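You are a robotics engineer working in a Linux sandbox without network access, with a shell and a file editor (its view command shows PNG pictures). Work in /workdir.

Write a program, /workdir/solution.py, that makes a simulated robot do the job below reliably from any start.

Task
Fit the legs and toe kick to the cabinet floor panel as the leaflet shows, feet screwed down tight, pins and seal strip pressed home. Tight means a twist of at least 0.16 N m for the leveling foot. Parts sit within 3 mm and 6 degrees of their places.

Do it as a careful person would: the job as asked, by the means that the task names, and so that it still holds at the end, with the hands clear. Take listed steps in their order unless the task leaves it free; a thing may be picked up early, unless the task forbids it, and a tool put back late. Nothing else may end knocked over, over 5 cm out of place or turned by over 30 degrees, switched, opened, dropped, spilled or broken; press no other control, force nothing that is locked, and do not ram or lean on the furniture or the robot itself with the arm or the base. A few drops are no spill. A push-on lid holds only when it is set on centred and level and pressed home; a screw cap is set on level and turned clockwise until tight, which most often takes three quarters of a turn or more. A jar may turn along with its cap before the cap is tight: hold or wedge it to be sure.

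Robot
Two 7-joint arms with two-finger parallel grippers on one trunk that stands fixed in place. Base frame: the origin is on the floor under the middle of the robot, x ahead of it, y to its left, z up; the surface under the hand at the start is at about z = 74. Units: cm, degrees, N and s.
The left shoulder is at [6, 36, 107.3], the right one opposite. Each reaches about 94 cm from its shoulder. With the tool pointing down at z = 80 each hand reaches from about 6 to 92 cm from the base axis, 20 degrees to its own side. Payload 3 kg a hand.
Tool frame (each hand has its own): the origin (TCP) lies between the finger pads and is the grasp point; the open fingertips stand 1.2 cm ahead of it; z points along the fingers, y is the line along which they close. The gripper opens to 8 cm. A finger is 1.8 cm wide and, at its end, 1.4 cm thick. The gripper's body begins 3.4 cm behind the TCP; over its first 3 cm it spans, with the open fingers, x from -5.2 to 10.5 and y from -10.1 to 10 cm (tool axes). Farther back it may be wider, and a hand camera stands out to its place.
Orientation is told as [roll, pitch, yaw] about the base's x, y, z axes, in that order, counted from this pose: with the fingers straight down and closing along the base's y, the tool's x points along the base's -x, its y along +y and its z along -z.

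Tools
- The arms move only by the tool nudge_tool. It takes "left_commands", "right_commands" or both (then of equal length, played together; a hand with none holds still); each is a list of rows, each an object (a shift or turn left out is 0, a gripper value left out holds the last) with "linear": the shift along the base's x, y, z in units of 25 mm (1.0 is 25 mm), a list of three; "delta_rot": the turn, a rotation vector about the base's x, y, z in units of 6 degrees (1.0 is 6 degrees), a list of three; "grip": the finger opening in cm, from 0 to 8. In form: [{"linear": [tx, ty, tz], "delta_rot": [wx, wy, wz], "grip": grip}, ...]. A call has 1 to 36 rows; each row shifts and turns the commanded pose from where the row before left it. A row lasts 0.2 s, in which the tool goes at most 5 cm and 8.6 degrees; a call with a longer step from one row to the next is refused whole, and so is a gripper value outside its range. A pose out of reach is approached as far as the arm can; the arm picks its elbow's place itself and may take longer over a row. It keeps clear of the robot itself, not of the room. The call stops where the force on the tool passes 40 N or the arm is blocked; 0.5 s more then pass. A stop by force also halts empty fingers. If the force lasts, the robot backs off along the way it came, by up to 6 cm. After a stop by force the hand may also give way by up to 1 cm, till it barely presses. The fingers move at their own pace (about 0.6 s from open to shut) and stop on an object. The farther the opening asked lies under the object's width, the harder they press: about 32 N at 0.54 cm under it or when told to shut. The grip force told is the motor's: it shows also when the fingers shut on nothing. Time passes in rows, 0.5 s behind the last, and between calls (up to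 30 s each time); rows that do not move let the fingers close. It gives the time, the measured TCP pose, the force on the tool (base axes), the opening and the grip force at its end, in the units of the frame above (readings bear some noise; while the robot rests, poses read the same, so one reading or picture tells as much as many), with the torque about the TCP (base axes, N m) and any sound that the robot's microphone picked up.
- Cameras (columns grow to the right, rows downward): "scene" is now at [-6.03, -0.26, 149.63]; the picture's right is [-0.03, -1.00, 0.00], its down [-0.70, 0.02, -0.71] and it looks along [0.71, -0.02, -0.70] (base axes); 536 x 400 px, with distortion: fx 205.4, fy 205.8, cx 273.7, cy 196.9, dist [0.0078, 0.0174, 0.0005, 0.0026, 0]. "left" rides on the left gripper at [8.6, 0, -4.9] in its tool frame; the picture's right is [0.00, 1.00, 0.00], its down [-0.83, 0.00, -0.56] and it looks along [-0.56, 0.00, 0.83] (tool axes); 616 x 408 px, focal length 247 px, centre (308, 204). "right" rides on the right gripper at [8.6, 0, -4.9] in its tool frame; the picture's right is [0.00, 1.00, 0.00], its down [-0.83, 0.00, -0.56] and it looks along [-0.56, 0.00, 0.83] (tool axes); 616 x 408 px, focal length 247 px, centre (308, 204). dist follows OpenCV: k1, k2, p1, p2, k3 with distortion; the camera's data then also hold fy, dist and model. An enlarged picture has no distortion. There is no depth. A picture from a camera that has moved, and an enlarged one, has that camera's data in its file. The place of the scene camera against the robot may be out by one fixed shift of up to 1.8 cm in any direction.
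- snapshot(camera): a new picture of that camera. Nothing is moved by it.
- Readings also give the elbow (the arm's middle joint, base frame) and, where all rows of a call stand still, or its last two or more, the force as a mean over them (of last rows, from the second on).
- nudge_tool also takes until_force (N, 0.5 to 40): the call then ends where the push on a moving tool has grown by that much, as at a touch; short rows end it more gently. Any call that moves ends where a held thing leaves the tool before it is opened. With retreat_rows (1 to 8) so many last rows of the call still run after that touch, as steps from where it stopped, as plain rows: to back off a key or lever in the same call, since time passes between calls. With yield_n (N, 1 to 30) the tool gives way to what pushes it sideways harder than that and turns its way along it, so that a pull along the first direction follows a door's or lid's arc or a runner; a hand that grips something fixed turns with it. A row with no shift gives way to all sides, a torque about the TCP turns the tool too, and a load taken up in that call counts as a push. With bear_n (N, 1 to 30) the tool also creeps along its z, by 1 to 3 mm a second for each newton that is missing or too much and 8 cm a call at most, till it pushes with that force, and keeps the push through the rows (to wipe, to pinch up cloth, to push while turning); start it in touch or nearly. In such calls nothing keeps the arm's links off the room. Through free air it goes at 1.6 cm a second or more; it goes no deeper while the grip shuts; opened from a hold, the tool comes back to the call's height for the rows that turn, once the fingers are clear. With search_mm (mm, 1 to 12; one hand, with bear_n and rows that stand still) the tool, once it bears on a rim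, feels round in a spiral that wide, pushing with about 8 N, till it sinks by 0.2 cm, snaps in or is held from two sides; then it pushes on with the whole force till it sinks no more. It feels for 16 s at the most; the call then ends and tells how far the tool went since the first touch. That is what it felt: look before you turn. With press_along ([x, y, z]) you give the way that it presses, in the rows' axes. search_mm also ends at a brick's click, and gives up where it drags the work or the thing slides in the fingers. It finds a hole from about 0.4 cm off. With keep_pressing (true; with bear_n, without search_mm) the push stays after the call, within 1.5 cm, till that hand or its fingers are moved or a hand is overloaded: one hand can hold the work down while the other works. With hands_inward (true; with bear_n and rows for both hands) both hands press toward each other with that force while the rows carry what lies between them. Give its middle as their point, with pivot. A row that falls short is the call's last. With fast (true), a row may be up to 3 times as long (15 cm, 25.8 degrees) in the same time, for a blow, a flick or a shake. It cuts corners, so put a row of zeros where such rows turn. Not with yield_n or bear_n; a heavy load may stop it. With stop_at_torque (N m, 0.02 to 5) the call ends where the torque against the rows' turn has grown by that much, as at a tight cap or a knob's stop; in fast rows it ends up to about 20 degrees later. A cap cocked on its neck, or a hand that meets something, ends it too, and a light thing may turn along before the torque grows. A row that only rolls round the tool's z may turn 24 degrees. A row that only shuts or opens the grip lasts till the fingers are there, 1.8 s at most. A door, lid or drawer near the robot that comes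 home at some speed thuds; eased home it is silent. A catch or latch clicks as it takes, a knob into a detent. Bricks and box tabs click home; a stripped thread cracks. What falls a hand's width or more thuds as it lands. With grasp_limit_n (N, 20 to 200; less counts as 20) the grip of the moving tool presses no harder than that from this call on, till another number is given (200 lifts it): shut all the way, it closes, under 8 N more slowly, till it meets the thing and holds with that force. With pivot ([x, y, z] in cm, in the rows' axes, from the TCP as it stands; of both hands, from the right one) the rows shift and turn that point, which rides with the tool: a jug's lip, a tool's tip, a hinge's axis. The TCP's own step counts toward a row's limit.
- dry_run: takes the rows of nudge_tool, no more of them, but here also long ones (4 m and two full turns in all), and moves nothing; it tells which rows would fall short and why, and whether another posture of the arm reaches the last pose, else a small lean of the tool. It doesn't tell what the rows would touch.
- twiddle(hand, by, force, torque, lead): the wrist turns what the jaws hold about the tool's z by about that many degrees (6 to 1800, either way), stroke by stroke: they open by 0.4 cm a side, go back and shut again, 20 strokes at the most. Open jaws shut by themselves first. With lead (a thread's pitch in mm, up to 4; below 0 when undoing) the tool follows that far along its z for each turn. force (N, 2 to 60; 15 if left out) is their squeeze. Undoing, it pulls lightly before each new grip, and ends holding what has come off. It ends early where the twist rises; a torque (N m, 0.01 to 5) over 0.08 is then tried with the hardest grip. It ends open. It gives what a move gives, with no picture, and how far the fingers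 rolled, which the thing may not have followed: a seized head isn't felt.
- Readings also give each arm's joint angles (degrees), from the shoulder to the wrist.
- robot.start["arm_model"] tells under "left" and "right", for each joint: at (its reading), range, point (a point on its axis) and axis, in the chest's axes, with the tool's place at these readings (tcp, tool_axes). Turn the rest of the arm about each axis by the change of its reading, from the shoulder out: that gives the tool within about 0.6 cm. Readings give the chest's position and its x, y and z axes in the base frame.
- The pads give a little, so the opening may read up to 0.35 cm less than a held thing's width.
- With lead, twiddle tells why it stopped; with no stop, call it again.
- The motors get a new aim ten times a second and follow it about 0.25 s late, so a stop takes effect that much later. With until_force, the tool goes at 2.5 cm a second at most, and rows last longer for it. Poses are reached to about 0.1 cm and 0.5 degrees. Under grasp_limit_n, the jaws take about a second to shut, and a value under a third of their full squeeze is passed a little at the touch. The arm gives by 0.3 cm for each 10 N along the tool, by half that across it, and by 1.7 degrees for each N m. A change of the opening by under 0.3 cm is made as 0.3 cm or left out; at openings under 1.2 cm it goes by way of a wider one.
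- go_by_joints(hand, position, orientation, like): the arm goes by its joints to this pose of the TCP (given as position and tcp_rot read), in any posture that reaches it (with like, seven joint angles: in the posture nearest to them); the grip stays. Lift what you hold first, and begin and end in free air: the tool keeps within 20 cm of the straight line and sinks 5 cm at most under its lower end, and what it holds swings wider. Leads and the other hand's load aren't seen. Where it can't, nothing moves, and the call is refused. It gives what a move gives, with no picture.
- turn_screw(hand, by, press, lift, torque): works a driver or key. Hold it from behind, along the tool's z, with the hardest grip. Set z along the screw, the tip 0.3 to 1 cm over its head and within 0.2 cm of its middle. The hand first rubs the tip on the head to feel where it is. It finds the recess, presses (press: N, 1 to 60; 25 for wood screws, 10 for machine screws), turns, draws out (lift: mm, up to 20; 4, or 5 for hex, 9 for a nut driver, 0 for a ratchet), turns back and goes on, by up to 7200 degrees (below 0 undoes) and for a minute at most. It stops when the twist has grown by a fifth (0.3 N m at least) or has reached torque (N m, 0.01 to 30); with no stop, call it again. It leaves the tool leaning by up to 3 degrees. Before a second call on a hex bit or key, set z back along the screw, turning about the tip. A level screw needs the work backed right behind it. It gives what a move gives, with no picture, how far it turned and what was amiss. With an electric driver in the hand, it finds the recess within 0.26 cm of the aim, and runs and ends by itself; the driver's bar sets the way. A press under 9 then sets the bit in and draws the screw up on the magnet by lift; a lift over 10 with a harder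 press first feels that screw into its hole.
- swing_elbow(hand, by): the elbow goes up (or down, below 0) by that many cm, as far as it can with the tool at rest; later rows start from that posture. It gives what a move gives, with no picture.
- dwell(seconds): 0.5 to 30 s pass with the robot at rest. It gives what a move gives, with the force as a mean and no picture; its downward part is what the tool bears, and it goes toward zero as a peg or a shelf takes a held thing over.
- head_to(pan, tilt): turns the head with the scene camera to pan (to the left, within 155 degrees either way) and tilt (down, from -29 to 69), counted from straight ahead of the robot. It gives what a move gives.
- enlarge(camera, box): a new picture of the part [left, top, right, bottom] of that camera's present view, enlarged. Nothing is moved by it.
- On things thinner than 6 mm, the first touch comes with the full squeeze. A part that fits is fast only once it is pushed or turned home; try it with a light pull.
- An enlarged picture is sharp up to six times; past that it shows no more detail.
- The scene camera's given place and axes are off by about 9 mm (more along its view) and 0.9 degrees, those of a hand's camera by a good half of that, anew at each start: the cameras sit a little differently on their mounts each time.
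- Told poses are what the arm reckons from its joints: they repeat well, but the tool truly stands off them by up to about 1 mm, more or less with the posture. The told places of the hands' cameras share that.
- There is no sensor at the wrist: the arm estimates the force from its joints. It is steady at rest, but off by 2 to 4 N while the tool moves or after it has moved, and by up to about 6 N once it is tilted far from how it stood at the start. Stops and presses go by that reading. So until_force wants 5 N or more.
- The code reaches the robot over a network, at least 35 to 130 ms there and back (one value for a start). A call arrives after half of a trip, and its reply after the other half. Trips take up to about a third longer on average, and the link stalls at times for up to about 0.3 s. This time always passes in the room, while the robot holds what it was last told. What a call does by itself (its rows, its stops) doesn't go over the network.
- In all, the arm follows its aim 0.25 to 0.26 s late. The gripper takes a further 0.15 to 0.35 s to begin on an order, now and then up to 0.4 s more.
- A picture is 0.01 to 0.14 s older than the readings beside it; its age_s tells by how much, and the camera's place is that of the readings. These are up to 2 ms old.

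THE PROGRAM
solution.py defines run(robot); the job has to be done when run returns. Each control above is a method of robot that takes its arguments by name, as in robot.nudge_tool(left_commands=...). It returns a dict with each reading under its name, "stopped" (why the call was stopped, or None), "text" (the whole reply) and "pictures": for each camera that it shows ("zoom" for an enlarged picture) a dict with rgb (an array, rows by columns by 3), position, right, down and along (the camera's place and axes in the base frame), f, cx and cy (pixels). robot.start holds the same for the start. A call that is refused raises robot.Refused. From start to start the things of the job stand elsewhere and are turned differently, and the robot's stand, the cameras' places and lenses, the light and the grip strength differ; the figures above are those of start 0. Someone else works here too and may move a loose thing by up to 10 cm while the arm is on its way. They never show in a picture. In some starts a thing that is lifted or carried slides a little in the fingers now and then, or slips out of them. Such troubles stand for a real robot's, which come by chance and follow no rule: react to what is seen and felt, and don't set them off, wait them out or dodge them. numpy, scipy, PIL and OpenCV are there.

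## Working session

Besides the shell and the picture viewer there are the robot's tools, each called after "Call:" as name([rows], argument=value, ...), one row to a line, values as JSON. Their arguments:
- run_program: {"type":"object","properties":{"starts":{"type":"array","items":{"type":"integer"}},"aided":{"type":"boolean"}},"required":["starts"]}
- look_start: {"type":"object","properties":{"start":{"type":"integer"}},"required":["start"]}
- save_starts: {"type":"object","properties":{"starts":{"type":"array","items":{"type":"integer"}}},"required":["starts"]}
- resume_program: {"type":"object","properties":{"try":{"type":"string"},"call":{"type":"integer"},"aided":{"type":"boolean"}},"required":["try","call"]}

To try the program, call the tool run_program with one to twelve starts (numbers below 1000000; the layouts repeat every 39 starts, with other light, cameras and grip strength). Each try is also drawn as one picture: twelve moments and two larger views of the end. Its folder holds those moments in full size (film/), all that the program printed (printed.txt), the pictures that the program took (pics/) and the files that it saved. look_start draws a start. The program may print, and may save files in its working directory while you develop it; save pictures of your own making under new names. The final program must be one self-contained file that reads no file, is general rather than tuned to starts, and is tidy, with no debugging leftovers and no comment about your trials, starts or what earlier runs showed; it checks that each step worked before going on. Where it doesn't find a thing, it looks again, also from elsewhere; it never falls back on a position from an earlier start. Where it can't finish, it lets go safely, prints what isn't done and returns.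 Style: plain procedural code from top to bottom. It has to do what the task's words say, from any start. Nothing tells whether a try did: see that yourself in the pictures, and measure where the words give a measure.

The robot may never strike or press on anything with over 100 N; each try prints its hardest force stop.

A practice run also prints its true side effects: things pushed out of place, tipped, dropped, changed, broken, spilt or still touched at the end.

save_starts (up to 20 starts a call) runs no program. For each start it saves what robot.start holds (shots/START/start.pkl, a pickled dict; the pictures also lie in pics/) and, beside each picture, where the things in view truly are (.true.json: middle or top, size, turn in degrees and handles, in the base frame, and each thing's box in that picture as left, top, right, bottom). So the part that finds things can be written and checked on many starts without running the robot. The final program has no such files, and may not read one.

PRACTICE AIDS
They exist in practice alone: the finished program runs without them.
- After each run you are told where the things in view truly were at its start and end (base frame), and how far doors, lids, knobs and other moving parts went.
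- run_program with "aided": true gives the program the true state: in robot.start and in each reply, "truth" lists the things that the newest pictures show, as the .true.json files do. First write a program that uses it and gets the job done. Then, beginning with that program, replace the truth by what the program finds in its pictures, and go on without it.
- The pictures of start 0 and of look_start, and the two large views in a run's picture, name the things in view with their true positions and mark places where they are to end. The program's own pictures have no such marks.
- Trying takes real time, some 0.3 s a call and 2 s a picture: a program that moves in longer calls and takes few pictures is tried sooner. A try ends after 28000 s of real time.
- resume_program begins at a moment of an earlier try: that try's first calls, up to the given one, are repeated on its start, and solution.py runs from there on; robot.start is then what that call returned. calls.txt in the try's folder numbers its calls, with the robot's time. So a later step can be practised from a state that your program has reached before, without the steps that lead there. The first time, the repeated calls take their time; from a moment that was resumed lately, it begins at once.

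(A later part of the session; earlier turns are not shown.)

```bash
cd /workdir; cat src/g_steps.py
```

```text
# ---------------------------------------------------------------- where the parts belong

# For each kind: the hand that fits it, how far above its place it first meets its mate, and the heights above
# its place at which the fingers may let it go.
FITTING = dict(socket=('left', 1.1, [0]), pin=('left', 1.8, [0.45, 0.95]), leg=('left', 1.6, [0]),
               clip=('right', 5.5, [0.8, 1.3, 2.0]), foot=('right', 2.0, [0]), board=('right', 2.05, [0]),
               seal=('right', 0.9, [0]))
MATES = dict(socket='panel', pin='socket', leg='socket', clip='leg', foot='leg', board='clip', seal='board')


def panel():
    return things('panel')[0]


def move_panel(pose):
    """Takes note that the panel, with all that is on it, now lies at this pose."""
    change = pose @ inv(panel()['pose'])
    for thing in [panel(), *things(state='fitted')]:
        thing['pose'] = change @ thing['pose']


def on_panel(kind, corner=None):
    return next(iter(things(kind, state='fitted', corner=corner)), None)


def place_of(kind, corner=None):
    base = panel()['pose']
    if kind == 'seal':
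        return level_pose(on_panel('board')['pose']) @ shift(z=7.4)
    if kind == 'board':
        return base @ shift(11.53)
    x, y = BIG_HOLES[corner]
    if kind == 'clip':
        return base @ shift(x, y, 2.2)
    offsets = dict(socket=shift(), pin=shift(TAB, 0, 0.5), leg=shift(z=0.5), foot=shift(z=7.7))
    return base @ shift(x, y) @ turn(z=-90 * np.sign(y)) @ offsets[kind]


def spin_of(part):
    """How far a fitted socket or clip has to be turned about its axis to point the right way."""
    return wrap(heading(place_of(part['kind'], part['corner'])[:3, 0]) - heading(part['pose'][:3, 0]))


# ---------------------------------------------------------------- keeping track of the parts

def refit(thing, views, doubt):
    """Fits a known thing to views anew; tells whether it was seen at its place."""
    pose, score = fit(thing['kind'], thing['pose'], views, doubt, blockers_for(thing))
    log('refit', thing['kind'], 'by', (pose[:3, 3] - thing['pose'][:3, 3]), rotation_of(pose @ inv(thing['pose'])).round(1), 'score', score)  #DEV
    seen = score > 0.35 and norm(pose[:3, 3] - thing['pose'][:3, 3]) < 0.6
    if seen:
        thing['pose'] = pose
    return seen


def refit_work(views):
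    """Fits the panel and all that is on it as one body; tells whether it was seen."""
    group = [(t['kind'], t['pose'], blockers_for(t)) for t in [panel(), *things(state='fitted')]]
    pivot = panel()['pose'][:3, 3]
    starts = [(shift(x), [0.7, 0.7, 0.07, 0, 0, 2.0]) for x in (0, -1.1, 1.1)]
    motion, score = refit_group(group, pivot, views, [0.2, 0.2, 0.07, 0, 0, 0.7], starts)
    log('refit work by', apply(motion, pivot) - pivot, rotation_of(motion).round(1), 'score', score)  #DEV
    if score > 0.33:
        move_panel(level_pose(motion @ panel()['pose']))
    return score > 0.33


def find_work(hand):
    """Looks for the panel afresh."""
    for yaw in (0, -50, 40):
        views = views_of(hand, np.array([68, 0, TABLE + 2]), [(0, yaw, 0)], 34)
        pose, score = search_panel(views[0])
        if score > 0.35:
            move_panel(shift(z=TABLE + 1.8 - pose[2, 3]) @ level_pose(pose))
            if refit_work(views):
                return
    raise RuntimeError('the panel was not found again')


def refit_held(hand, views):
    """Measures how the held part sits in the fingers. It slides most readily downward, and turns between the pads."""
    part, pose = STATE['held'][hand], tool(hand)
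    sideways, pads = unit(np.cross(pose[:3, 1], UP)), apply(pose, [0, 0, 0.5])
    if part['kind'] in LONG:
        doubt, enough = np.array([0.25, 0.15, 0.2, 0.5, 1.0, 0.7]), 0.6
        changes = [shift(*slide * sideways) for slide in np.arange(-10, 10.1, 0.8)]
    else:
        doubt, enough = np.array([0.04, 0.03, 0.15, 0.3, 0.6, 2.0]), 0.52
        changes = [about(pads, np.r_[0, 0, 0, angle * pose[:3, 1]]) for angle in range(-36, 37, 9)]
    motion, score = refit_group([(part['kind'], part['pose'], blockers_for(part))], pads, views, doubt,
                                [(np.eye(4), 4 * doubt), *((change, 1.5 * doubt) for change in changes)], enough,
                                np.c_[sideways, pose[:3, 1], np.cross(sideways, pose[:3, 1])])
    log('held', part['kind'], 'by', apply(inv(pose) @ motion, pose[:3, 3]), rotation_of(inv(pose) @ motion @ pose).round(1), 'score', score)  #DEV
    if score > 0.25:
        part['pose'] = motion @ part['pose']
        part['grip'] = inv(pose) @ part['pose']


def seen_in_place(part, views):
    """Whether a fitted part is seen fully down in its place. Notes how a socket or clip has spun there."""
    kind, place = part['kind'], part['pose']
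    doubt = [0.15, 0.15, 0.2, 0.5, 0.5, 0.5] if kind in LONG else [0.04, 0.04, 0.2, 0.2, 0.2, 2.5]
    spins = kind in ('socket', 'clip')
    pose, score = (fit if kind == 'leg' else fit_closely)(kind, place, views, doubt, blockers_for(part), (0, 0, 0))
    error = inv(place_of(kind, part['corner'])) @ pose
    log('in place', kind, part['corner'], desc(error), 'score', score, truth_of(part))  #DEV
    off = abs(error[2, 3]) > 0.38 or norm(error[:2, 3]) > 0.3 or lean_of(error) > 4
    if off or score < (0.3 if kind == 'clip' else 0.42):
        return False
    if spins or kind in LONG:
        part['pose'] = place @ turn(z=heading((inv(place) @ pose)[:3, 0])) if spins else level_pose(pose)
    return True


def search_round(part, views, centre, reach):
    """The best pose and score for a lost part near a point, among all the ways in which it can have come to lie."""
    kind, last = part['kind'], part['pose']
    model, heights, blockers = MODELS[kind], room_of(others(part, *things('leaflet')), [0])[0], blockers_for(part)
    twins = [t for t in others(part) if t['kind'] == kind]
    doubt = np.array([0.3, 0.3, 0.2, *[min(16 / model['radius'], 6)] * 3])
    lying = [turn(z=yaw) @ pose for pose in (resting(kind, down) for down in DOWNS[kind])
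             for yaw in yaws_of(kind, pose, np.clip(70 / model['radius'], 3, 20))]

    def square(point, half):
        return point[0] - half, point[0] + half, point[1] - half, point[1] + half

    def rating(pose, score):
        gap, middle = clearance(pose, model['skin'], heights), apply(pose, model['middle'])
        unlikely = gap > 0.5 or (gap < -0.6 and lean_of(pose) > 20)
        impossible = gap > 1.5 or middle[0] < 47 or apply(pose, model['corners'])[:, 2].min() < TABLE - 0.6
        shown = edge_weight(kind, pose, views, blockers) / (edge_weight(kind, pose, views, ()) + 10)
        return (score - 0.3 * max(0.6 - shown, 0) - 0.08 * unlikely - impossible
                - 0.05 * sum(norm(middle - miss) < 0.8 for miss in part['missed']))

    def best(fitter, poses, count, doubt=doubt):
        fits = [fitter(kind, pose, views, doubt, blockers) for pose in poses if not overlaps(kind, pose, twins)]
        unlike = []
        for pose, score in sorted(((pose, rating(pose, score)) for pose, score in fits), key=lambda f: -f[1]):
            if not overlaps(kind, pose, twins) and all(norm((pose - other)[:3, 2:]) > 0.4 for other, _ in unlike):
                unlike.append((pose, score))
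        return unlike[:count]

    trials = [shift(z=-drop) @ last for drop in np.arange(0, middle_of(part)[2] - TABLE, 0.5)]
    trials += guesses(kind, views, square(centre, reach), [shift(*-middle_of(part)[:2]) @ t for t in trials], 12)
    fits = best(fit, trials + guesses(kind, views, square(centre, reach), lying, 60, heights), 5)
    log('stage one', [(desc(p), round(float(s), 2)) for p, s in fits[:2]])  #DEV
    for middle in [apply(pose, model['middle']) for pose, _ in fits[:1 if fits and fits[0][1] > 0.6 else 3]]:
        levels = [shift(z=middle[2] + rise - apply(pose, model['middle'])[2]) @ pose
                  for rise in np.arange(-1.5, 1.6, 0.5) for pose in lying]
        fits += best(fit, guesses(kind, views, square(middle, 1.5), levels, 24), 4)
    fits = best(fit_closely, [pose for pose, _ in best(fit, [pose for pose, _ in fits], 4)], 4, 0.5 * doubt)
    log('search', kind, len(trials), [(desc(p), round(float(s), 2)) for p, s in fits])  #DEV
    if not fits:
        return None, 0.0
    rivals = [f for f in fits if overlaps(kind, f[0], [dict(part, pose=fits[0][0], state='loose')])]
    pose, score = most_telling(kind, rivals or fits[:1], views, blockers, fits[0][1] / 2)
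    return right_way_round(pose, views, blockers) if kind == 'board' else pose, score


def find_again(part):
    """Looks for a part that was dropped or moved: first round its last place, then all over the bench."""
    last, best, swing = middle_of(part), (None, 0.0), -35 * (len(part['missed']) % 3)
    spots = sorted(product((60, 82), (-31, 0, 31)), key=lambda spot: norm(spot - last[:2]))
    enough = 0.43 if MODELS[part['kind']]['colour'] in ('red', 'yellow') else 0.5
    for index, spot in enumerate([last[:2], *spots, last[:2]]):
        hand = 'left' if spot[1] + 8 * SIDE[FITTING[part['kind']][0]] > 0 else 'right'
        turns = [(0, 0), (-75, 10), (50, 0)] if index < 7 else [(-35, 20), (-110, 25), (20, -20)]
        views = views_of(hand, np.r_[spot, TABLE + 2], [(0, yaw + swing, pitch) for yaw, pitch in turns],
                         25 if index % 7 == 0 else 31)
        refit_work(views)
        best = max(best, search_round(part, views, spot, 13 if index % 7 == 0 else 18), key=lambda f: f[1])
        if best[1] > max(enough - 0.02 * index, 0.38):
            part.update(pose=best[0], state='loose', strayed=True)
            log('found again', part['kind'], desc(part['pose']), best[1], truth_of(part))  #DEV
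            return
    raise RuntimeError(f"the {part['kind']} was not found again")


# ---------------------------------------------------------------- taking a part and letting it go

def reach_down(hand, pose, opening):
    make_way(hand)
    travel(hand, shift(z=HOVER) @ pose, opening)
    step_to(hand, pose, 0.7, until_force=10)


def lift(hand):
    glide(hand, shift(z=HOVER) @ tool(hand), 1.5)


def choose(part, goals, hands):
    """How to take a part to one of its goals, with the first of the hands that can; None if there is no way."""
    room = room_of(others(part))
    for hand in hands:
        for _ in range(6):
            move = best_move(hand, part, part['pose'], goals, room)
            if move is None:
                break
            stops = [shift(z=rise) @ end @ move['grasp'] for end in (part['pose'], move['goal']) for rise in (HOVER, 0)]
            log('choose', part['kind'], hand, 'cost', move['cost'], numbers_of(hand, stops[1]).round(1), numbers_of(hand, stops[3]).round(1), 'open', move['opening'], 'at', move['grasp'][:3, 3].round(2))  #DEV
            if max(stop[2, 2] for stop in stops) < -0.98 or arm_can(hand, stops):
                return move
            part['barred'].append((stops[1], 16.0))
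    return None


def take(part, move):
    """Looks at a part from just above and, if it lies where it was, takes it and lifts it."""
    hand, kind, planned = move['hand'], part['kind'], part['pose'] @ move['grasp']
    part['barred'].append((planned, 0.7))
    make_way(hand)
    travel(hand, shift(z=HOVER) @ planned, move['opening'])
    turning = np.clip(12 / MODELS[kind]['radius'], 1.2, 3)
    height, leaning = (0.1, turning / 2) if part.get('strayed') else (0.04, turning / 12)
    if not refit(part, [look(hand)], [0.22, 0.22, height, leaning, leaning, turning]):
        part.update(state='lost', missed=[*part['missed'], middle_of(part)])
        raise RuntimeError(f'the {kind} is not where it was')
    target = part['pose'] @ move['grasp']
    if wrist_state(hand, target)[0] < 0.1:
        target[:3, :3] = planned[:3, :3]
    if not any(step_to(hand, shift(z=rise) @ target, pace, until_force=force)
               for rise, pace, force in ((1.6, 1.0, 12), (0, 0.5, 10))):
        settle(hand, target, 0.3)
    width = set_grip(hand, 0) if norm((tool(hand) - target)[:3, 3]) < 0.45 else 0
    if not -0.45 < width - move['width'] < 0.25:
        set_grip(hand, move['opening'])
        lift(hand)
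        part.update(state='lost', missed=[*part['missed'], middle_of(part)])
        raise RuntimeError(f'the {kind} did not come to lie between the fingers')
    grip = inv(tool(hand)) @ part['pose']
    grip[1, 3] -= (grip @ move['grasp'])[1, 3]
    part.update(grip=grip, width=width, origin=part['pose'], state='held', snaps=STATE['snaps'], adopted=False)
    STATE['held'][hand] = part
    glide(hand, shift(z=2.5) @ tool(hand), 0.8)


def holding_at(hand, pose, height=0.0):
    """The tool's pose with the held part so far above a pose."""
    return shift(z=height) @ pose @ inv(STATE['held'][hand]['grip'])


def height_over(hand, pose):
    return tool(hand)[2, 3] - holding_at(hand, pose)[2, 3]


def let_go(hand, **features):
    part = STATE['held'].pop(hand)
    part.update({'pose': tool(hand) @ part['grip'], 'hand': hand, **features})
    if read(hand, 'opening') < part['width'] + 0.6:
        set_grip(hand, part['width'] + 0.9)
    lift(hand)


def space_map(heights, level):
    """For each cell, how far it is to the nearest thing that stands higher than a level."""
    return CELL * cv2.distanceTransform((heights < level + 0.25).astype(np.uint8), cv2.DIST_L2, 5)


def free_spots(part):
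    """The places on the panel and the bench that have the most room round them."""
    heights, rated = room_of(others(part), [0])[0], []
    for level in (TABLE, panel()['pose'][2, 3]):
        space = space_map(level + abs(heights - level), level)
        for point in np.mgrid[59:80:1.5, -45:46:1.5, level:level + 1].reshape(3, -1).T:
            rated.append((min(space[cells_of(point)], 8) - norm(point[:2] - [65, 0]) / 40, point))
    spots = []
    for _, point in sorted(rated, key=lambda r: -r[0]):
        if len(spots) < 3 and all(norm(point - spot) > 6 for spot in spots):
            spots.append(point)
    return spots


def places_to_rest(part, poses):
    """Free places (cost, pose) for a part that is to lie in one of these ways; the more upright the better."""
    places = [(0.2 * k + lean_of(pose) / 25, shift(*spot) @ turn(z=yaw) @ pose)
              for k, spot in enumerate(free_spots(part)) for pose in poses for yaw in range(0, 360, 30)]
    if part['kind'] == 'seal':
        places += [(-1.0, part['home'] @ turn(z=yaw) @ pose) for pose in poses for yaw in (0, 180)]
    heights = room_of(others(part), [0])[0]
    return [(cost, pose) for cost, pose in places if clearance(pose, MODELS[part['kind']]['skin'], heights) > -0.3]


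def set_down(hand, goal):
    travel(hand, holding_at(hand, goal, 2.5))
    step_to(hand, holding_at(hand, goal, -0.4), 0.3, until_force=7)
    let_go(hand, state='lost')


def put_aside(hand):
    """Sets the held part down where there is room; failing that, and the board or a pin always, where it was taken."""
    part = STATE['held'][hand]
    glide(hand, shift(z=2) @ tool(hand), 1.0, until_force=15)
< truncated lines 295-403 >
...(taker, 5.5)
        glide(taker, target @ shift(z=-5))
        raise RuntimeError('the seal could not be passed to the other hand')
    STATE['held'] = {taker: seal}
    seal.update(grip=inv(grasp), width=width)
    set_grip(giver, 5.5)
    glide(giver, tool(giver) @ shift(z=-6))
    withdraw(giver)
    return taker


def right_seal(seal, hands):
    """Takes a seal that has rolled over or lies hemmed in by one end, and lays it upright where it first lay."""
    seal['holds'] = 'seal end'
    places = places_to_rest(seal, [resting('seal', np.round(-seal['pose'][2, :3] * [1, 0, 1]))])
    move = choose(seal, places, hands)
    if move is None:
        return shove(seal, places, hands)
    take(seal, move)
    hand = move['hand']
    while hand == 'left' or roll_of(seal):
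        hand = hand_over(hand)
    put_aside(hand)


# ---------------------------------------------------------------- setting a part in its place

def views_along(hand):
    """Views of the toe kick from one end and from aslant, by the hand that is free."""
    point, views = apply(place_of('board'), [-0.8, 7 * SIDE[hand], 6]), []
    for yaw, pitch in ((-45, -22), (-90, -24)):
        travel(hand, viewpoint(hand, point, yaw * SIDE[hand], pitch, 29), 8)
        views.append(look(hand))
    return views


def line_up(hand, corner, yaw):
    """Holds the part just over its place, measures both, and gives the pose to go to; None if something is amiss."""
    kind = STATE['held'][hand]['kind']

    def goal():
        place = place_of(kind, corner)
        if kind == 'pin':
            place[:3, 3] = apply(on_panel('socket', corner)['pose'], [TAB, 0, 0.5])
        return place @ turn(z=yaw)

    aside = shift(0.7 * (kind == 'board'))
    travel(hand, holding_at(hand, goal() @ aside, FITTING[kind][1] + (0.9 if kind in LONG else 1.8)))
    views = views_along(OTHER[hand]) if kind in LONG else [look(hand)]
    refit_held(hand, views)
    if kind == 'pin':
        seen_in_place(on_panel('socket', corner), views)
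    if not refit_work(views):
        find_work(OTHER[hand] if kind in LONG else hand)
        return None
    if kind in ('pin', 'seal') and not seen_in_place(on_panel(MATES[kind], corner), views):
        return None
    return goal()


def lower(hand, goal, entry, stop):
    """Lowers the held part into its mate until it is stop above its goal, feeling for the way in if it catches."""
    for height, pace, force in ((entry + 0.7, 1.0, 12), (entry + 0.25, 0.4, 10), (stop - 0.15, 0.25, 9)):
        if height < height_over(hand, goal):
            step_to(hand, holding_at(hand, goal, height), pace, until_force=force)
    log('lowered', tool(hand)[:3, 3] - holding_at(hand, goal)[:3, 3], rotation_of(tool(hand) @ inv(holding_at(hand, goal))).round(1))  #DEV
    if height_over(hand, goal) > entry - 0.3:
        play(hand, [{}] * 5, bear_n=10, search_mm=4, press_along=[0, 0, -1])
        log('searched', tool(hand)[:3, 3] - holding_at(hand, goal)[:3, 3])  #DEV
    if stop + 0.3 < height_over(hand, goal) <= entry - 0.3:
        step_to(hand, shift(z=stop - 0.15 - height_over(hand, goal)) @ tool(hand), 0.25, until_force=15)
        log('poked', tool(hand)[:3, 3] - holding_at(hand, goal)[:3, 3])  #DEV
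    return height_over(hand, goal) <= entry - 0.3


def poke(hand, path, stop):
    """Takes the held pin along a path, just clear of what it stood on, and lowers it; tells how high it then is."""
    now, height = tool(hand), height_over(hand, path[-1]) + 0.12
    poses = [shift(z=0.12) @ now] + [shift(*(holding_at(hand, pose, height) - now)[:3, 3]) @ now for pose in path]
    play(hand, rows_for(now, poses), until_force=12)
    step_to(hand, holding_at(hand, path[-1], stop - 0.15), 0.25, until_force=9)
    log('poked', tool(hand)[:3, 3] - holding_at(hand, path[-1])[:3, 3])  #DEV
    return height_over(hand, path[-1])


def lower_pin(hand, goal, corner, stop):
    """Sets the pin's tip in the socket's tab, swings the tab with it, and pokes along that arc for the panel's hole."""
    socket, deep = on_panel('socket', corner), max(0.85, stop + 0.15)
    for height, pace, force in ((2.7, 1.0, 12), (2.25, 0.4, 10), (stop - 0.15, 0.25, 9)):
        step_to(hand, holding_at(hand, goal, height), pace, until_force=force)
    log('spin', spin_of(socket), 'lowered', tool(hand)[:3, 3] - holding_at(hand, goal)[:3, 3])  #DEV
    for x, y in [*circle(0.18, count=6), *circle(0.34, start=30, end=390, count=6)]:
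        if height_over(hand, goal) > 1.5 and poke(hand, [shift(x, y) @ goal], stop) <= 1.5:
            goal = shift(x, y) @ goal
    for miss in (0, 2, -2, 4, -4):
        if deep < height_over(hand, goal) <= 1.5:
            start, swing = socket['pose'], spin_of(socket) + miss
            socket['pose'] = start @ turn(z=swing)
            arc = [start @ turn(z=angle) for angle in np.linspace(0, swing, int(abs(swing) / 4) + 2)[1:]]
            path = [shift(*apply(pose, [TAB, 0, 0]) - apply(start, [TAB, 0, 0])) @ goal for pose in arc]
            poke(hand, path, stop)
            goal = path[-1]
    if height_over(hand, goal) <= deep:
        socket['pose'] = place_of('socket', corner)
    return height_over(hand, goal) <= deep


def lower_board(hand, goal):
    """Brings the board's face up to the tongues and slides it down them, so that its brackets go over them."""
    for aside, height in ((0.6, 2.6), (-0.15, 2.5), (-0.15, 1.2), (0, -0.15)):
        step_to(hand, holding_at(hand, goal @ shift(aside), height), 0.25, until_force=8)
        log('board', aside, height, tool(hand)[:3, 3] - holding_at(hand, goal)[:3, 3], rotation_of(tool(hand) @ inv(holding_at(hand, goal))).round(1))  #DEV
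        if height_over(hand, goal) > max(height, 0) + 0.35:
            return False
    return True


def lower_seal(hand, goal):
    for height, pace in ((1.4, 0.4), (1.1, 0.3), (-0.4, 0.15)):
        step_to(hand, holding_at(hand, goal, height), pace, until_force=14)
        log('seal', height, tool(hand)[:3, 3] - holding_at(hand, goal)[:3, 3], rotation_of(tool(hand) @ inv(holding_at(hand, goal))).round(1))  #DEV
    return height_over(hand, goal) < 1.0


def screw_down(hand):
    """Turns the foot until it is tight, and tells whether it got so."""
    for _ in range(4):
        stopped = call('twiddle', hand=hand, by=1800, force=20, torque=0.3, lead=4)['stopped']
        if stopped:
            return 'torque' in stopped
    return False


def insert(hand, corner, yaw, stop):
    """Lines the held part up and puts it into its mate; tells whether it went in."""
    kind = STATE['held'][hand]['kind']
    goal, entry = line_up(hand, corner, yaw), FITTING[kind][1]
    if goal is None:
        return False
    if kind == 'pin' and abs(spin_of(on_panel('socket', corner))) > 20:
        square_socket(on_panel('socket', corner), OTHER[hand])
        return False
    if kind == 'pin':
        return lower_pin(hand, goal, corner, stop)
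    if kind in LONG:
        return (lower_board if kind == 'board' else lower_seal)(hand, goal)
    return lower(hand, goal, entry, 1.55 if kind == 'foot' else stop)


def set_in(part, corner):
    """Takes a part to its place and leaves it there."""
    kind = part['kind']
    first, _, stops = FITTING[kind]
    hands = [first, OTHER[first]]
    ways = [(0.6 * k, stop, yaw) for k, stop in enumerate(stops) for yaw in range(0, 360, SYMMETRY[kind] or 15)]
    goals = [(cost, place_of(kind, corner) @ shift(z=stop) @ turn(z=yaw)) for cost, stop, yaw in ways]
    part['holds'] = kind
    move = choose(part, goals, hands)
    if move is None:
        return right_seal(part, hands) if kind == 'seal' else turn_over(part, goals, hands)
    take(part, move)
    hand, (_, stop, yaw) = move['hand'], ways[move['index']]
    if not any(insert(hand, corner, yaw, stop) for _ in range(3)):
        put_aside(hand)
        for mate in things(MATES[kind], state='fitted'):
            if corner in (None, mate['corner']):
                inspect(mate, at_hand=False)
        raise RuntimeError(f'the {kind} did not go into its place')
    on_axis = norm(part['grip'][:2, 3]) < 0.25 and part['grip'][2, 2] < -0.998
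    tight = kind == 'foot' and on_axis and screw_down(hand)
    let_go(hand, state='fitted', corner=corner, done=False, tight=tight, pose=place_of(kind, corner) @ turn(z=yaw))


def easiest(point, yaws, opening, hands):
    """The hand, and its pose at a point with one of these turns, that comes down most easily."""
    poses, room = np.array([posture(point, yaw) for yaw in yaws]), room_of(others())
    costs = np.array([hindrance(hand, shift(z=0.4) @ poses, opening, room) + 2 * rank
                      + abs(wrist_state(hand, poses)[1] - read(hand, 'joint angles')[6]) / 300
                      for rank, hand in enumerate(hands)])
    row, column = np.unravel_index(costs.argmin(), costs.shape)
    return hands[row], poses[column]


def press(hand, pose, force):
    """Presses down with the shut fingers to a tool pose; tells how far above it they come to rest."""
    make_way(hand)
    if read(hand, 'opening') > 0.3:
        set_grip(hand, 0)
    travel(hand, shift(z=2.5) @ pose)
    step_to(hand, shift(z=1.0) @ pose, 0.5, until_force=10)
    step_to(hand, shift(z=-0.3 - 0.03 * force) @ pose, 0.15, until_force=force)
    height = tool(hand)[2, 3] - pose[2, 3]
    log('pressed', force, height)  #DEV
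    glide(hand, shift(z=2.5) @ pose)
    return height


def press_home(part, spots, hand):
    """Presses on spots of a part's top, harder if no snap is heard; tells whether it is fully down at all of them."""
    place, hands = place_of(part['kind'], part['corner']), [hand, OTHER[hand]]
    yaws = heading(place[:3, 0]) + np.array([0, 180, 20, -20, 160, 200, 90, -90])
    for force in (24, 38):
        heights = [press(*easiest(apply(place, spot) + 1.2 * UP, yaws, 0, hands), force) for spot in spots]
        if STATE['snaps'] > part['snaps'] and max(heights) < 0.45:
            return True
    return max(np.abs(heights)) < 0.35


def tighten(foot):
    """Takes hold of a foot that stands in its leg and screws it down; tells whether it got tight."""
    hand, pose = easiest(apply(foot['pose'], [0, 0, 1.45]), range(0, 360, 30), 6.2, HANDS[::-1])
    reach_down(hand, pose, 6.2)
    foot.update(tight=screw_down(hand), hand=hand, pose=place_of('foot', foot['corner']))
    lift(hand)
    return foot['tight']


def square_socket(socket, hand):
    """Turns a socket in its hole until its tab points the right way."""
    reach_down(*easiest(apply(socket['pose'], 2 * UP), range(0, 360, 30), 5.8, [hand]), 5.8)
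    call('twiddle', hand=hand, by=float(-spin_of(socket)))
    set_grip(hand, 5.8)
    lift(hand)
    withdraw(hand)
    socket['pose'] = place_of('socket', socket['corner'])


def square_clip(clip, hand):
    """Turns a clip on its leg by shutting the fingers on its tongue where that ought to be, or on the way there."""
    place = clip['pose'] @ turn(z=np.clip(spin_of(clip), -35, 35))
    reach_down(*easiest(apply(place, [3.5, 0, 4.0]), heading(place[:3, 0]) + np.array([0, 180]), 7.5, [hand]), 7.5)
    set_grip(hand, 2.05)
    set_grip(hand, 4)
    lift(hand)
    clip['pose'] = place


def inspect(part, at_hand=True):
    """Looks whether a fitted part sits in its place: from where the hand is, and if in doubt from two more sides."""
    hand = part['hand']
    for first in (True, False):
        if first and part['kind'] in LONG:
            withdraw('right')
            views = views_along('left')
        elif first and at_hand:
            views = [look(hand)]
        else:
            turns = [(0, -30, -12), (0, -110, 15)] if first else [(0, 10, 0), (0, -70, 10)]
            views = views_of(hand, middle_of(part), turns, 22)
        if refit_work(views) and seen_in_place(part, views):
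            return
    part['state'] = 'lost'
    raise RuntimeError(f"the {part['kind']} does not sit in its place")


def check_tab(pin):
    """Makes sure that a pin which stands in the panel's hole also goes through its socket's tab."""
    socket = on_panel('socket', pin['corner'])
    socket['hand'] = pin['hand']
    inspect(socket)
    if abs(spin_of(socket)) > 12:
        pin.update(state='lost', adopted=True)
        raise RuntimeError("the pin stands beside its socket's tab")


def finish(part):
    """Presses home what has to be pressed, and makes sure that the part is as it should be."""
    kind, fast = part['kind'], True
    if kind == 'pin':
        check_tab(part)
        fast = press_home(part, [(0, 0, 1.2)], part['hand'])
    if kind == 'foot':
        fast = part['tight'] or tighten(part)
    if kind == 'seal':
        # An arm also presses a little away from its shoulder: with both sharing the work, the board stays centred.
        fast = press_home(part, [(0, y, 1.2) for y in (0, 11, -11)], OTHER[part['hand']])
    inspect(part)
    if not fast:
        part['state'] = 'lost'
        raise RuntimeError(f'the {kind} is not fast')
    part['done'] = True


def adopt(part, corner):
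    """Counts a part as set in its place if that is where it was found again."""
    kind, place = part['kind'], place_of(part['kind'], corner)
    error = inv(place) @ part['pose']
    highest = dict(pin=1.1, foot=2.1, seal=0.7).get(kind, 0.38)
    askew = kind in ('socket', 'clip', 'board') and abs(heading(error[:3, 0])) > 40
    if norm(error[:2, 3]) < 0.3 and -0.4 < error[2, 3] < highest and lean_of(error) < 6 and not askew:
        height = max(error[2, 3], 0) if kind == 'foot' else 0
        part.update(state='fitted', corner=corner, done=False, tight=False, adopted=True, hand=FITTING[kind][0],
                    pose=place @ shift(z=height) @ turn(z=heading(error[:3, 0])))


def pull_panel():
    """Draws the panel near by its two near sockets, so that either hand reaches all of its holes."""
    for corner, (hand, yaws) in enumerate(zip(HANDS, ((-90, -70, -110), (-60, -45, 120, 135)))):
        hold = inv(panel()['pose']) @ easiest(apply(place_of('socket', corner), 2 * UP), yaws, 5.8, [hand])[1]
        travel(hand, shift(z=HOVER) @ panel()['pose'] @ hold, 5.8)
        if not refit_work([look(hand)]) or step_to(hand, panel()['pose'] @ hold, 1.0, until_force=12):
            raise RuntimeError('the panel could not be taken by its sockets')
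    call('nudge_tool', left_commands=[dict(grip=0)], right_commands=[dict(grip=0)])
    start = panel()['pose']
    goal, yaw = shift(62.6, 0, start[2, 3]), heading(start[:3, 0])
    motions = np.array([shift(*(start + s * (goal - start))[:3, 3]) @ turn(z=yaw * (1 - s)) @ inv(start)
                        for s in np.linspace(0, 1, 25)[1:]])
    call('nudge_tool', **{f'{hand}_commands': rows_for(tool(hand), motions @ tool(hand)) for hand in HANDS})
    move_panel(goal)
    call('nudge_tool', left_commands=[dict(grip=5.6)], right_commands=[dict(grip=5.6)])
    call('nudge_tool', **{f'{hand}_commands': [dict(linear=[0, 0, 0.7])] * 4 for hand in HANDS})
    withdraw('right')
    if not refit_work([look('left')]):
        find_work('left')
```

```bash
cd /workdir; sed -n 292,406p src/g_steps.py; cat src/h_main.py
```

```text
    """Sets the held part down where there is room; failing that, and the board or a pin always, where it was taken."""
    part = STATE['held'][hand]
    glide(hand, shift(z=2) @ tool(hand), 1.0, until_force=15)
    down = np.round(part['grip'][2, :3]) * [1, 0, 1] if part['kind'] == 'seal' else -(tool(hand) @ part['grip'])[2, :3]
    places = [] if part['kind'] in ('board', 'pin') else places_to_rest(part, [resting(part['kind'], down)])
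    costs, goals = zip(*places or [(0.0, part['origin'])])
    tools = np.array([holding_at(hand, goal) for goal in goals])
    swings = abs(wrist_state(hand, tools)[1] - read(hand, 'joint angles')[6]) / 200
    set_down(hand, goals[np.argmin(costs + swings + hindrance(hand, tools, part['width'] + 0.8, room_of(others())))])


def first_move(part, places, goals, hands):
    """A move to one of the places, if possible one from which the part can go on to a goal."""
    room, first = room_of(others(part)), None
    for _ in range(6):
        move = choose(part, places, hands)
        if move is None:
            break
        if any(best_move(hand, part, move['goal'], goals, room) for hand in hands):
            return move
        first = first or move
        places = [(cost, pose) for cost, pose in places if norm(pose - move['goal']) > 1.2]
    return first


ATTITUDES = np.array([posture([0, 0, 0], yaw, lean * axis)
                      for yaw in range(0, 360, 15) for lean, axis in [(0, UP), *product((15, 30, 45), ANY[::3])]])


def ways_to_touch(part, points, direction):
    """Openings, heights and tool poses that put the shut fingers behind a part, or one finger into a clip's ring."""
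    middle, floor, top = middle_of(part), points[:, 2].min(), points[:, 2].max()
    tips = apply_each(ATTITUDES, np.vstack(finger_pieces(0)[::2]))
    behind = middle + np.outer(((points - middle) @ direction).min() - 0.5 - (tips @ direction).max(1), direction)
    ways = [(0, rise, behind, tips) for rise in (0.2, 0.6 * (top - floor))]
    if part['kind'] == 'clip' and lean_of(part['pose']) < 10:
        ways += [(8, 0.3, part['pose'][:3, 3] - ATTITUDES[:, :3, :3] @ [0, 4.72 * side, 0.8],
                  apply_each(ATTITUDES, finger)) for side, finger in zip((-1, 1), finger_pieces(8)[::2])]
    for opening, rise, positions, tips in ways:
        poses = ATTITUDES.copy()
        poses[:, :3, 3] = np.c_[positions[:, :2], floor + rise - tips[..., 2].min(1)]
        yield opening, rise, poses


def ways_to_shove(part, hands):
    """Pushes that a part is free to follow: their cost, the hand, its opening, its first pose and the shift."""
    middle, points = middle_of(part), apply(part['pose'], MODELS[part['kind']]['skin'])
    core, room = points - 0.4 * unit((points - middle) * [1, 1, 0]), room_of(others(part), (0, *MARGINS))
    around = np.maximum(room[1:], room_of([part], MARGINS[:1]))
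    space = sum(np.minimum(space_map(room[0], points[:, 2].min() + height), 4 + height) for height in (0.3, 4))
    for hand, direction in product(hands, ANY[::2]):
        for opening, rise, starts in ways_to_touch(part, points, direction):
            costs = hindrance(hand, starts, opening, room[1:] if opening else around)
            least = slant(starts) + penalties(part, starts) + rise
            for length in range(1, 11):
                slide, end, free = shift(*length * direction), middle + length * direction, costs < 9
                if not free.any() or end[0] < 55 or clearance(slide, core, room[0]) < -0.4:
                    break
                costs[free] = np.maximum(costs[free], hindrance(hand, slide @ starts[free], opening, room[1:]))
                if costs.min() < 9 and length % 2 == 0:
                    best, gain = np.argmin(costs + least), space[cells_of(end)] / 2 - max(end[0] - 84, 0)
                    yield costs[best] + least[best] + length / 20 - gain, hand, opening, starts[best], slide


def shove(part, goals, hands):
    """Pushes a part that no hand can take nearer or toward more room, if possible to where it can go on to a goal."""
    ways, room = sorted(ways_to_shove(part, hands), key=lambda way: way[0]), room_of(others(part))
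    if not ways or part['kind'] == 'board':
        part.update(state='lost', missed=[*part['missed'], middle_of(part)])
        raise RuntimeError(f"the {part['kind']} lies where no hand can get at it")
    useful = (way for way in ways[:80] if any(best_move(h, part, way[4] @ part['pose'], goals, room) for h in hands))
    _, hand, opening, start, slide = next(useful, ways[0])
    log('shove', part['kind'], hand, opening, numbers_of(hand, start).round(1), slide[:3, 3])  #DEV
    part['barred'].append((start, 1.0))
    reach_down(hand, start, opening)
    step_to(hand, slide @ start, 0.5, until_force=10)
    lift(hand)
    part.update(state='lost', pose=slide @ part['pose'])


def turn_over(part, goals, hands):
    """Lays a part that cannot go straight to a goal nearer to upright, or else where there is more room."""
    kind, lean, down = part['kind'], lean_of(part['pose']), -part['pose'][2, :3]
    poses = [shift(z=0.7 * (less > 0)) @ resting(kind, apply(turn(z=heading(down) + side) @ turn(y=-less), -UP))
             for less in LEANS[kind] if less < lean - 10 for side in range(0, 360, 90 if lean > 150 else 360)]
    better, roomier = places_to_rest(part, poses), places_to_rest(part, [resting(kind, down)])
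    move = first_move(part, better, goals, hands) or first_move(part, roomier, goals + better, hands)
    if move is None:
        return shove(part, roomier or goals, hands)
    take(part, move)
    set_down(move['hand'], move['goal'])


def roll_of(seal):
    """How far round the held seal the hand is from the seal's back, in quarter turns."""
    return round(heading([-seal['grip'][2, 2], seal['grip'][2, 0]]) / 90)


def hand_over(giver):
    """Passes the seal to the other hand, which takes its free end a quarter turn nearer to its back."""
    seal, taker = STATE['held'][giver], OTHER[giver]
    end, roll = np.sign(inv(seal['grip'])[1, 3]), 90 * roll_of(seal)
    new_roll = roll - 90 * np.sign(roll)
    pose = shift(60, 0, 97) @ turn(y=-10) @ turn(z=0 if end == SIDE[giver] else 180) @ turn(y=(roll + new_roll) / 2)
    travel(giver, holding_at(giver, pose))
    grasp = shift(0, -9 * end, 0.6) @ turn(y=-new_roll) @ posture([0, 0, 0.85], 90 * end)
    width, target = 1.2 if new_roll % 180 else 2.1, tool(giver) @ seal['grip'] @ grasp
    travel(taker, target @ shift(z=-5), 5.5)
    refit_held(giver, [look(taker)])
    step_to(taker, seal['pose'] @ grasp, 0.8, until_force=10)
    if not -0.45 < set_grip(taker, 0) - width < 0.4:
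        set_grip(taker, 5.5)
        glide(taker, target @ shift(z=-5))
        raise RuntimeError('the seal could not be passed to the other hand')
    STATE['held'] = {taker: seal}


# ---------------------------------------------------------------- the job

STEPS = [*product(['socket', 'pin'], range(4)), *product(['leg'], (3, 2, 1, 0)), ('clip', 2), ('clip', 3),
         *product(['foot'], (2, 3, 0, 1)), ('board', None), ('seal', None)]
CORNERS = {0: 'near left ', 1: 'near right ', 2: 'far left ', 3: 'far right ', None: ''}


def get_ready():
    """Calibrates both hand cameras and finds all the parts."""
    views = []
    STATE['things'] = []
    for hand in HANDS[::-1]:
        STATE['offset'][hand], STATE['mount'][hand] = np.zeros(3), np.eye(4)
        withdraw(OTHER[hand])
        calibrate(hand)
        views += views_of(hand, np.array([88, 8 * SIDE[hand], TABLE + 6]), [(0, 0, -15)]) + survey(hand)[2:3]
    note_fixtures(views)


def steps_left():
    return [(kind, corner) for kind, corner in STEPS if not things(kind, state='fitted', corner=corner, done=True)]


def check_clips():
    for hand, corner in (('left', 2), ('right', 3)):
        clip = on_panel('clip', corner)
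        for _ in range(6):
            views = views_of(hand, apply(clip['pose'], [3, 0, 2]), [(0, -80, 10)], 20)
            if not (refit_work(views) and seen_in_place(clip, views)):
                inspect(clip)
            if abs(spin_of(clip)) < 4.5:
                break
            square_clip(clip, hand)


def do_step(kind, corner):
    for part in things(state='lost'):
        find_again(part)
    for part in things(kind, state='loose', adopted=False):
        if on_panel(kind, corner) is None:
            adopt(part, corner)
    if on_panel(kind, corner) is None:
        if (kind, corner) not in STEPS[:2] and panel()['pose'][0, 3] > 63.6 and not things('leg', state='fitted'):
            pull_panel()
        if kind == 'board':
            check_clips()
        set_in(min(things(kind, state='loose'),
                   key=lambda t: t['pose'][0, 3] + 0.3 * abs(t['pose'][1, 3]) - 100 * t.get('strayed', 0)), corner)
    if on_panel(kind, corner):
        finish(on_panel(kind, corner))


def lift_clear(hand):
    """Lets go of what a hand still holds and lifts it clear."""
    if hand in STATE['held']:
        let_go(hand, state='lost')
    if tool(hand)[2, 3] < 93:
        glide(hand, shift(z=93 - tool(hand)[2, 3]) @ tool(hand))


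def succeeds(action, *arguments):
    """Does an action; tells whether it went through, and prints what went wrong if not."""
    try:
        action(*arguments)
    except (RuntimeError, ValueError, STATE['robot'].Refused) as trouble:
        print(trouble)
        log('TROUBLE', trouble)  #DEV
        return False
    return True


def free_hands():
    for hand in HANDS:
        if hand in STATE['held']:
            succeeds(put_aside, hand)
        succeeds(lift_clear, hand)


def run(robot):
    STATE.update(robot=robot, reading=robot.start)
    for hand in HANDS:
        STATE['bias'][hand] = (camera_of(robot.start['pictures'][hand]) @ inv(MOUNT))[:3, 3] - read(hand, 'position')
        STATE['offset'][hand] = np.zeros(3)
    ready = any(succeeds(get_ready) for _ in range(3))
    tries = dict.fromkeys(STEPS, 0)
    while ready and steps_left() and tries[steps_left()[0]] < 14:
        step = steps_left()[0]
        checkpoint('%s%s_%d' % (*step, tries[step]))  #DEV
        tries[step] += 1
        if not succeeds(do_step, *step):
            free_hands()
    for hand in HANDS:
        succeeds(withdraw, hand)
    log('real', time.time() - DEV['t0'], 'cpu', time.process_time(), 'left', steps_left())  #DEV
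    missing = ', '.join(CORNERS[corner] + kind for kind, corner in steps_left())
    print(f'Not done: {missing}.' if missing else 'Done.')
```

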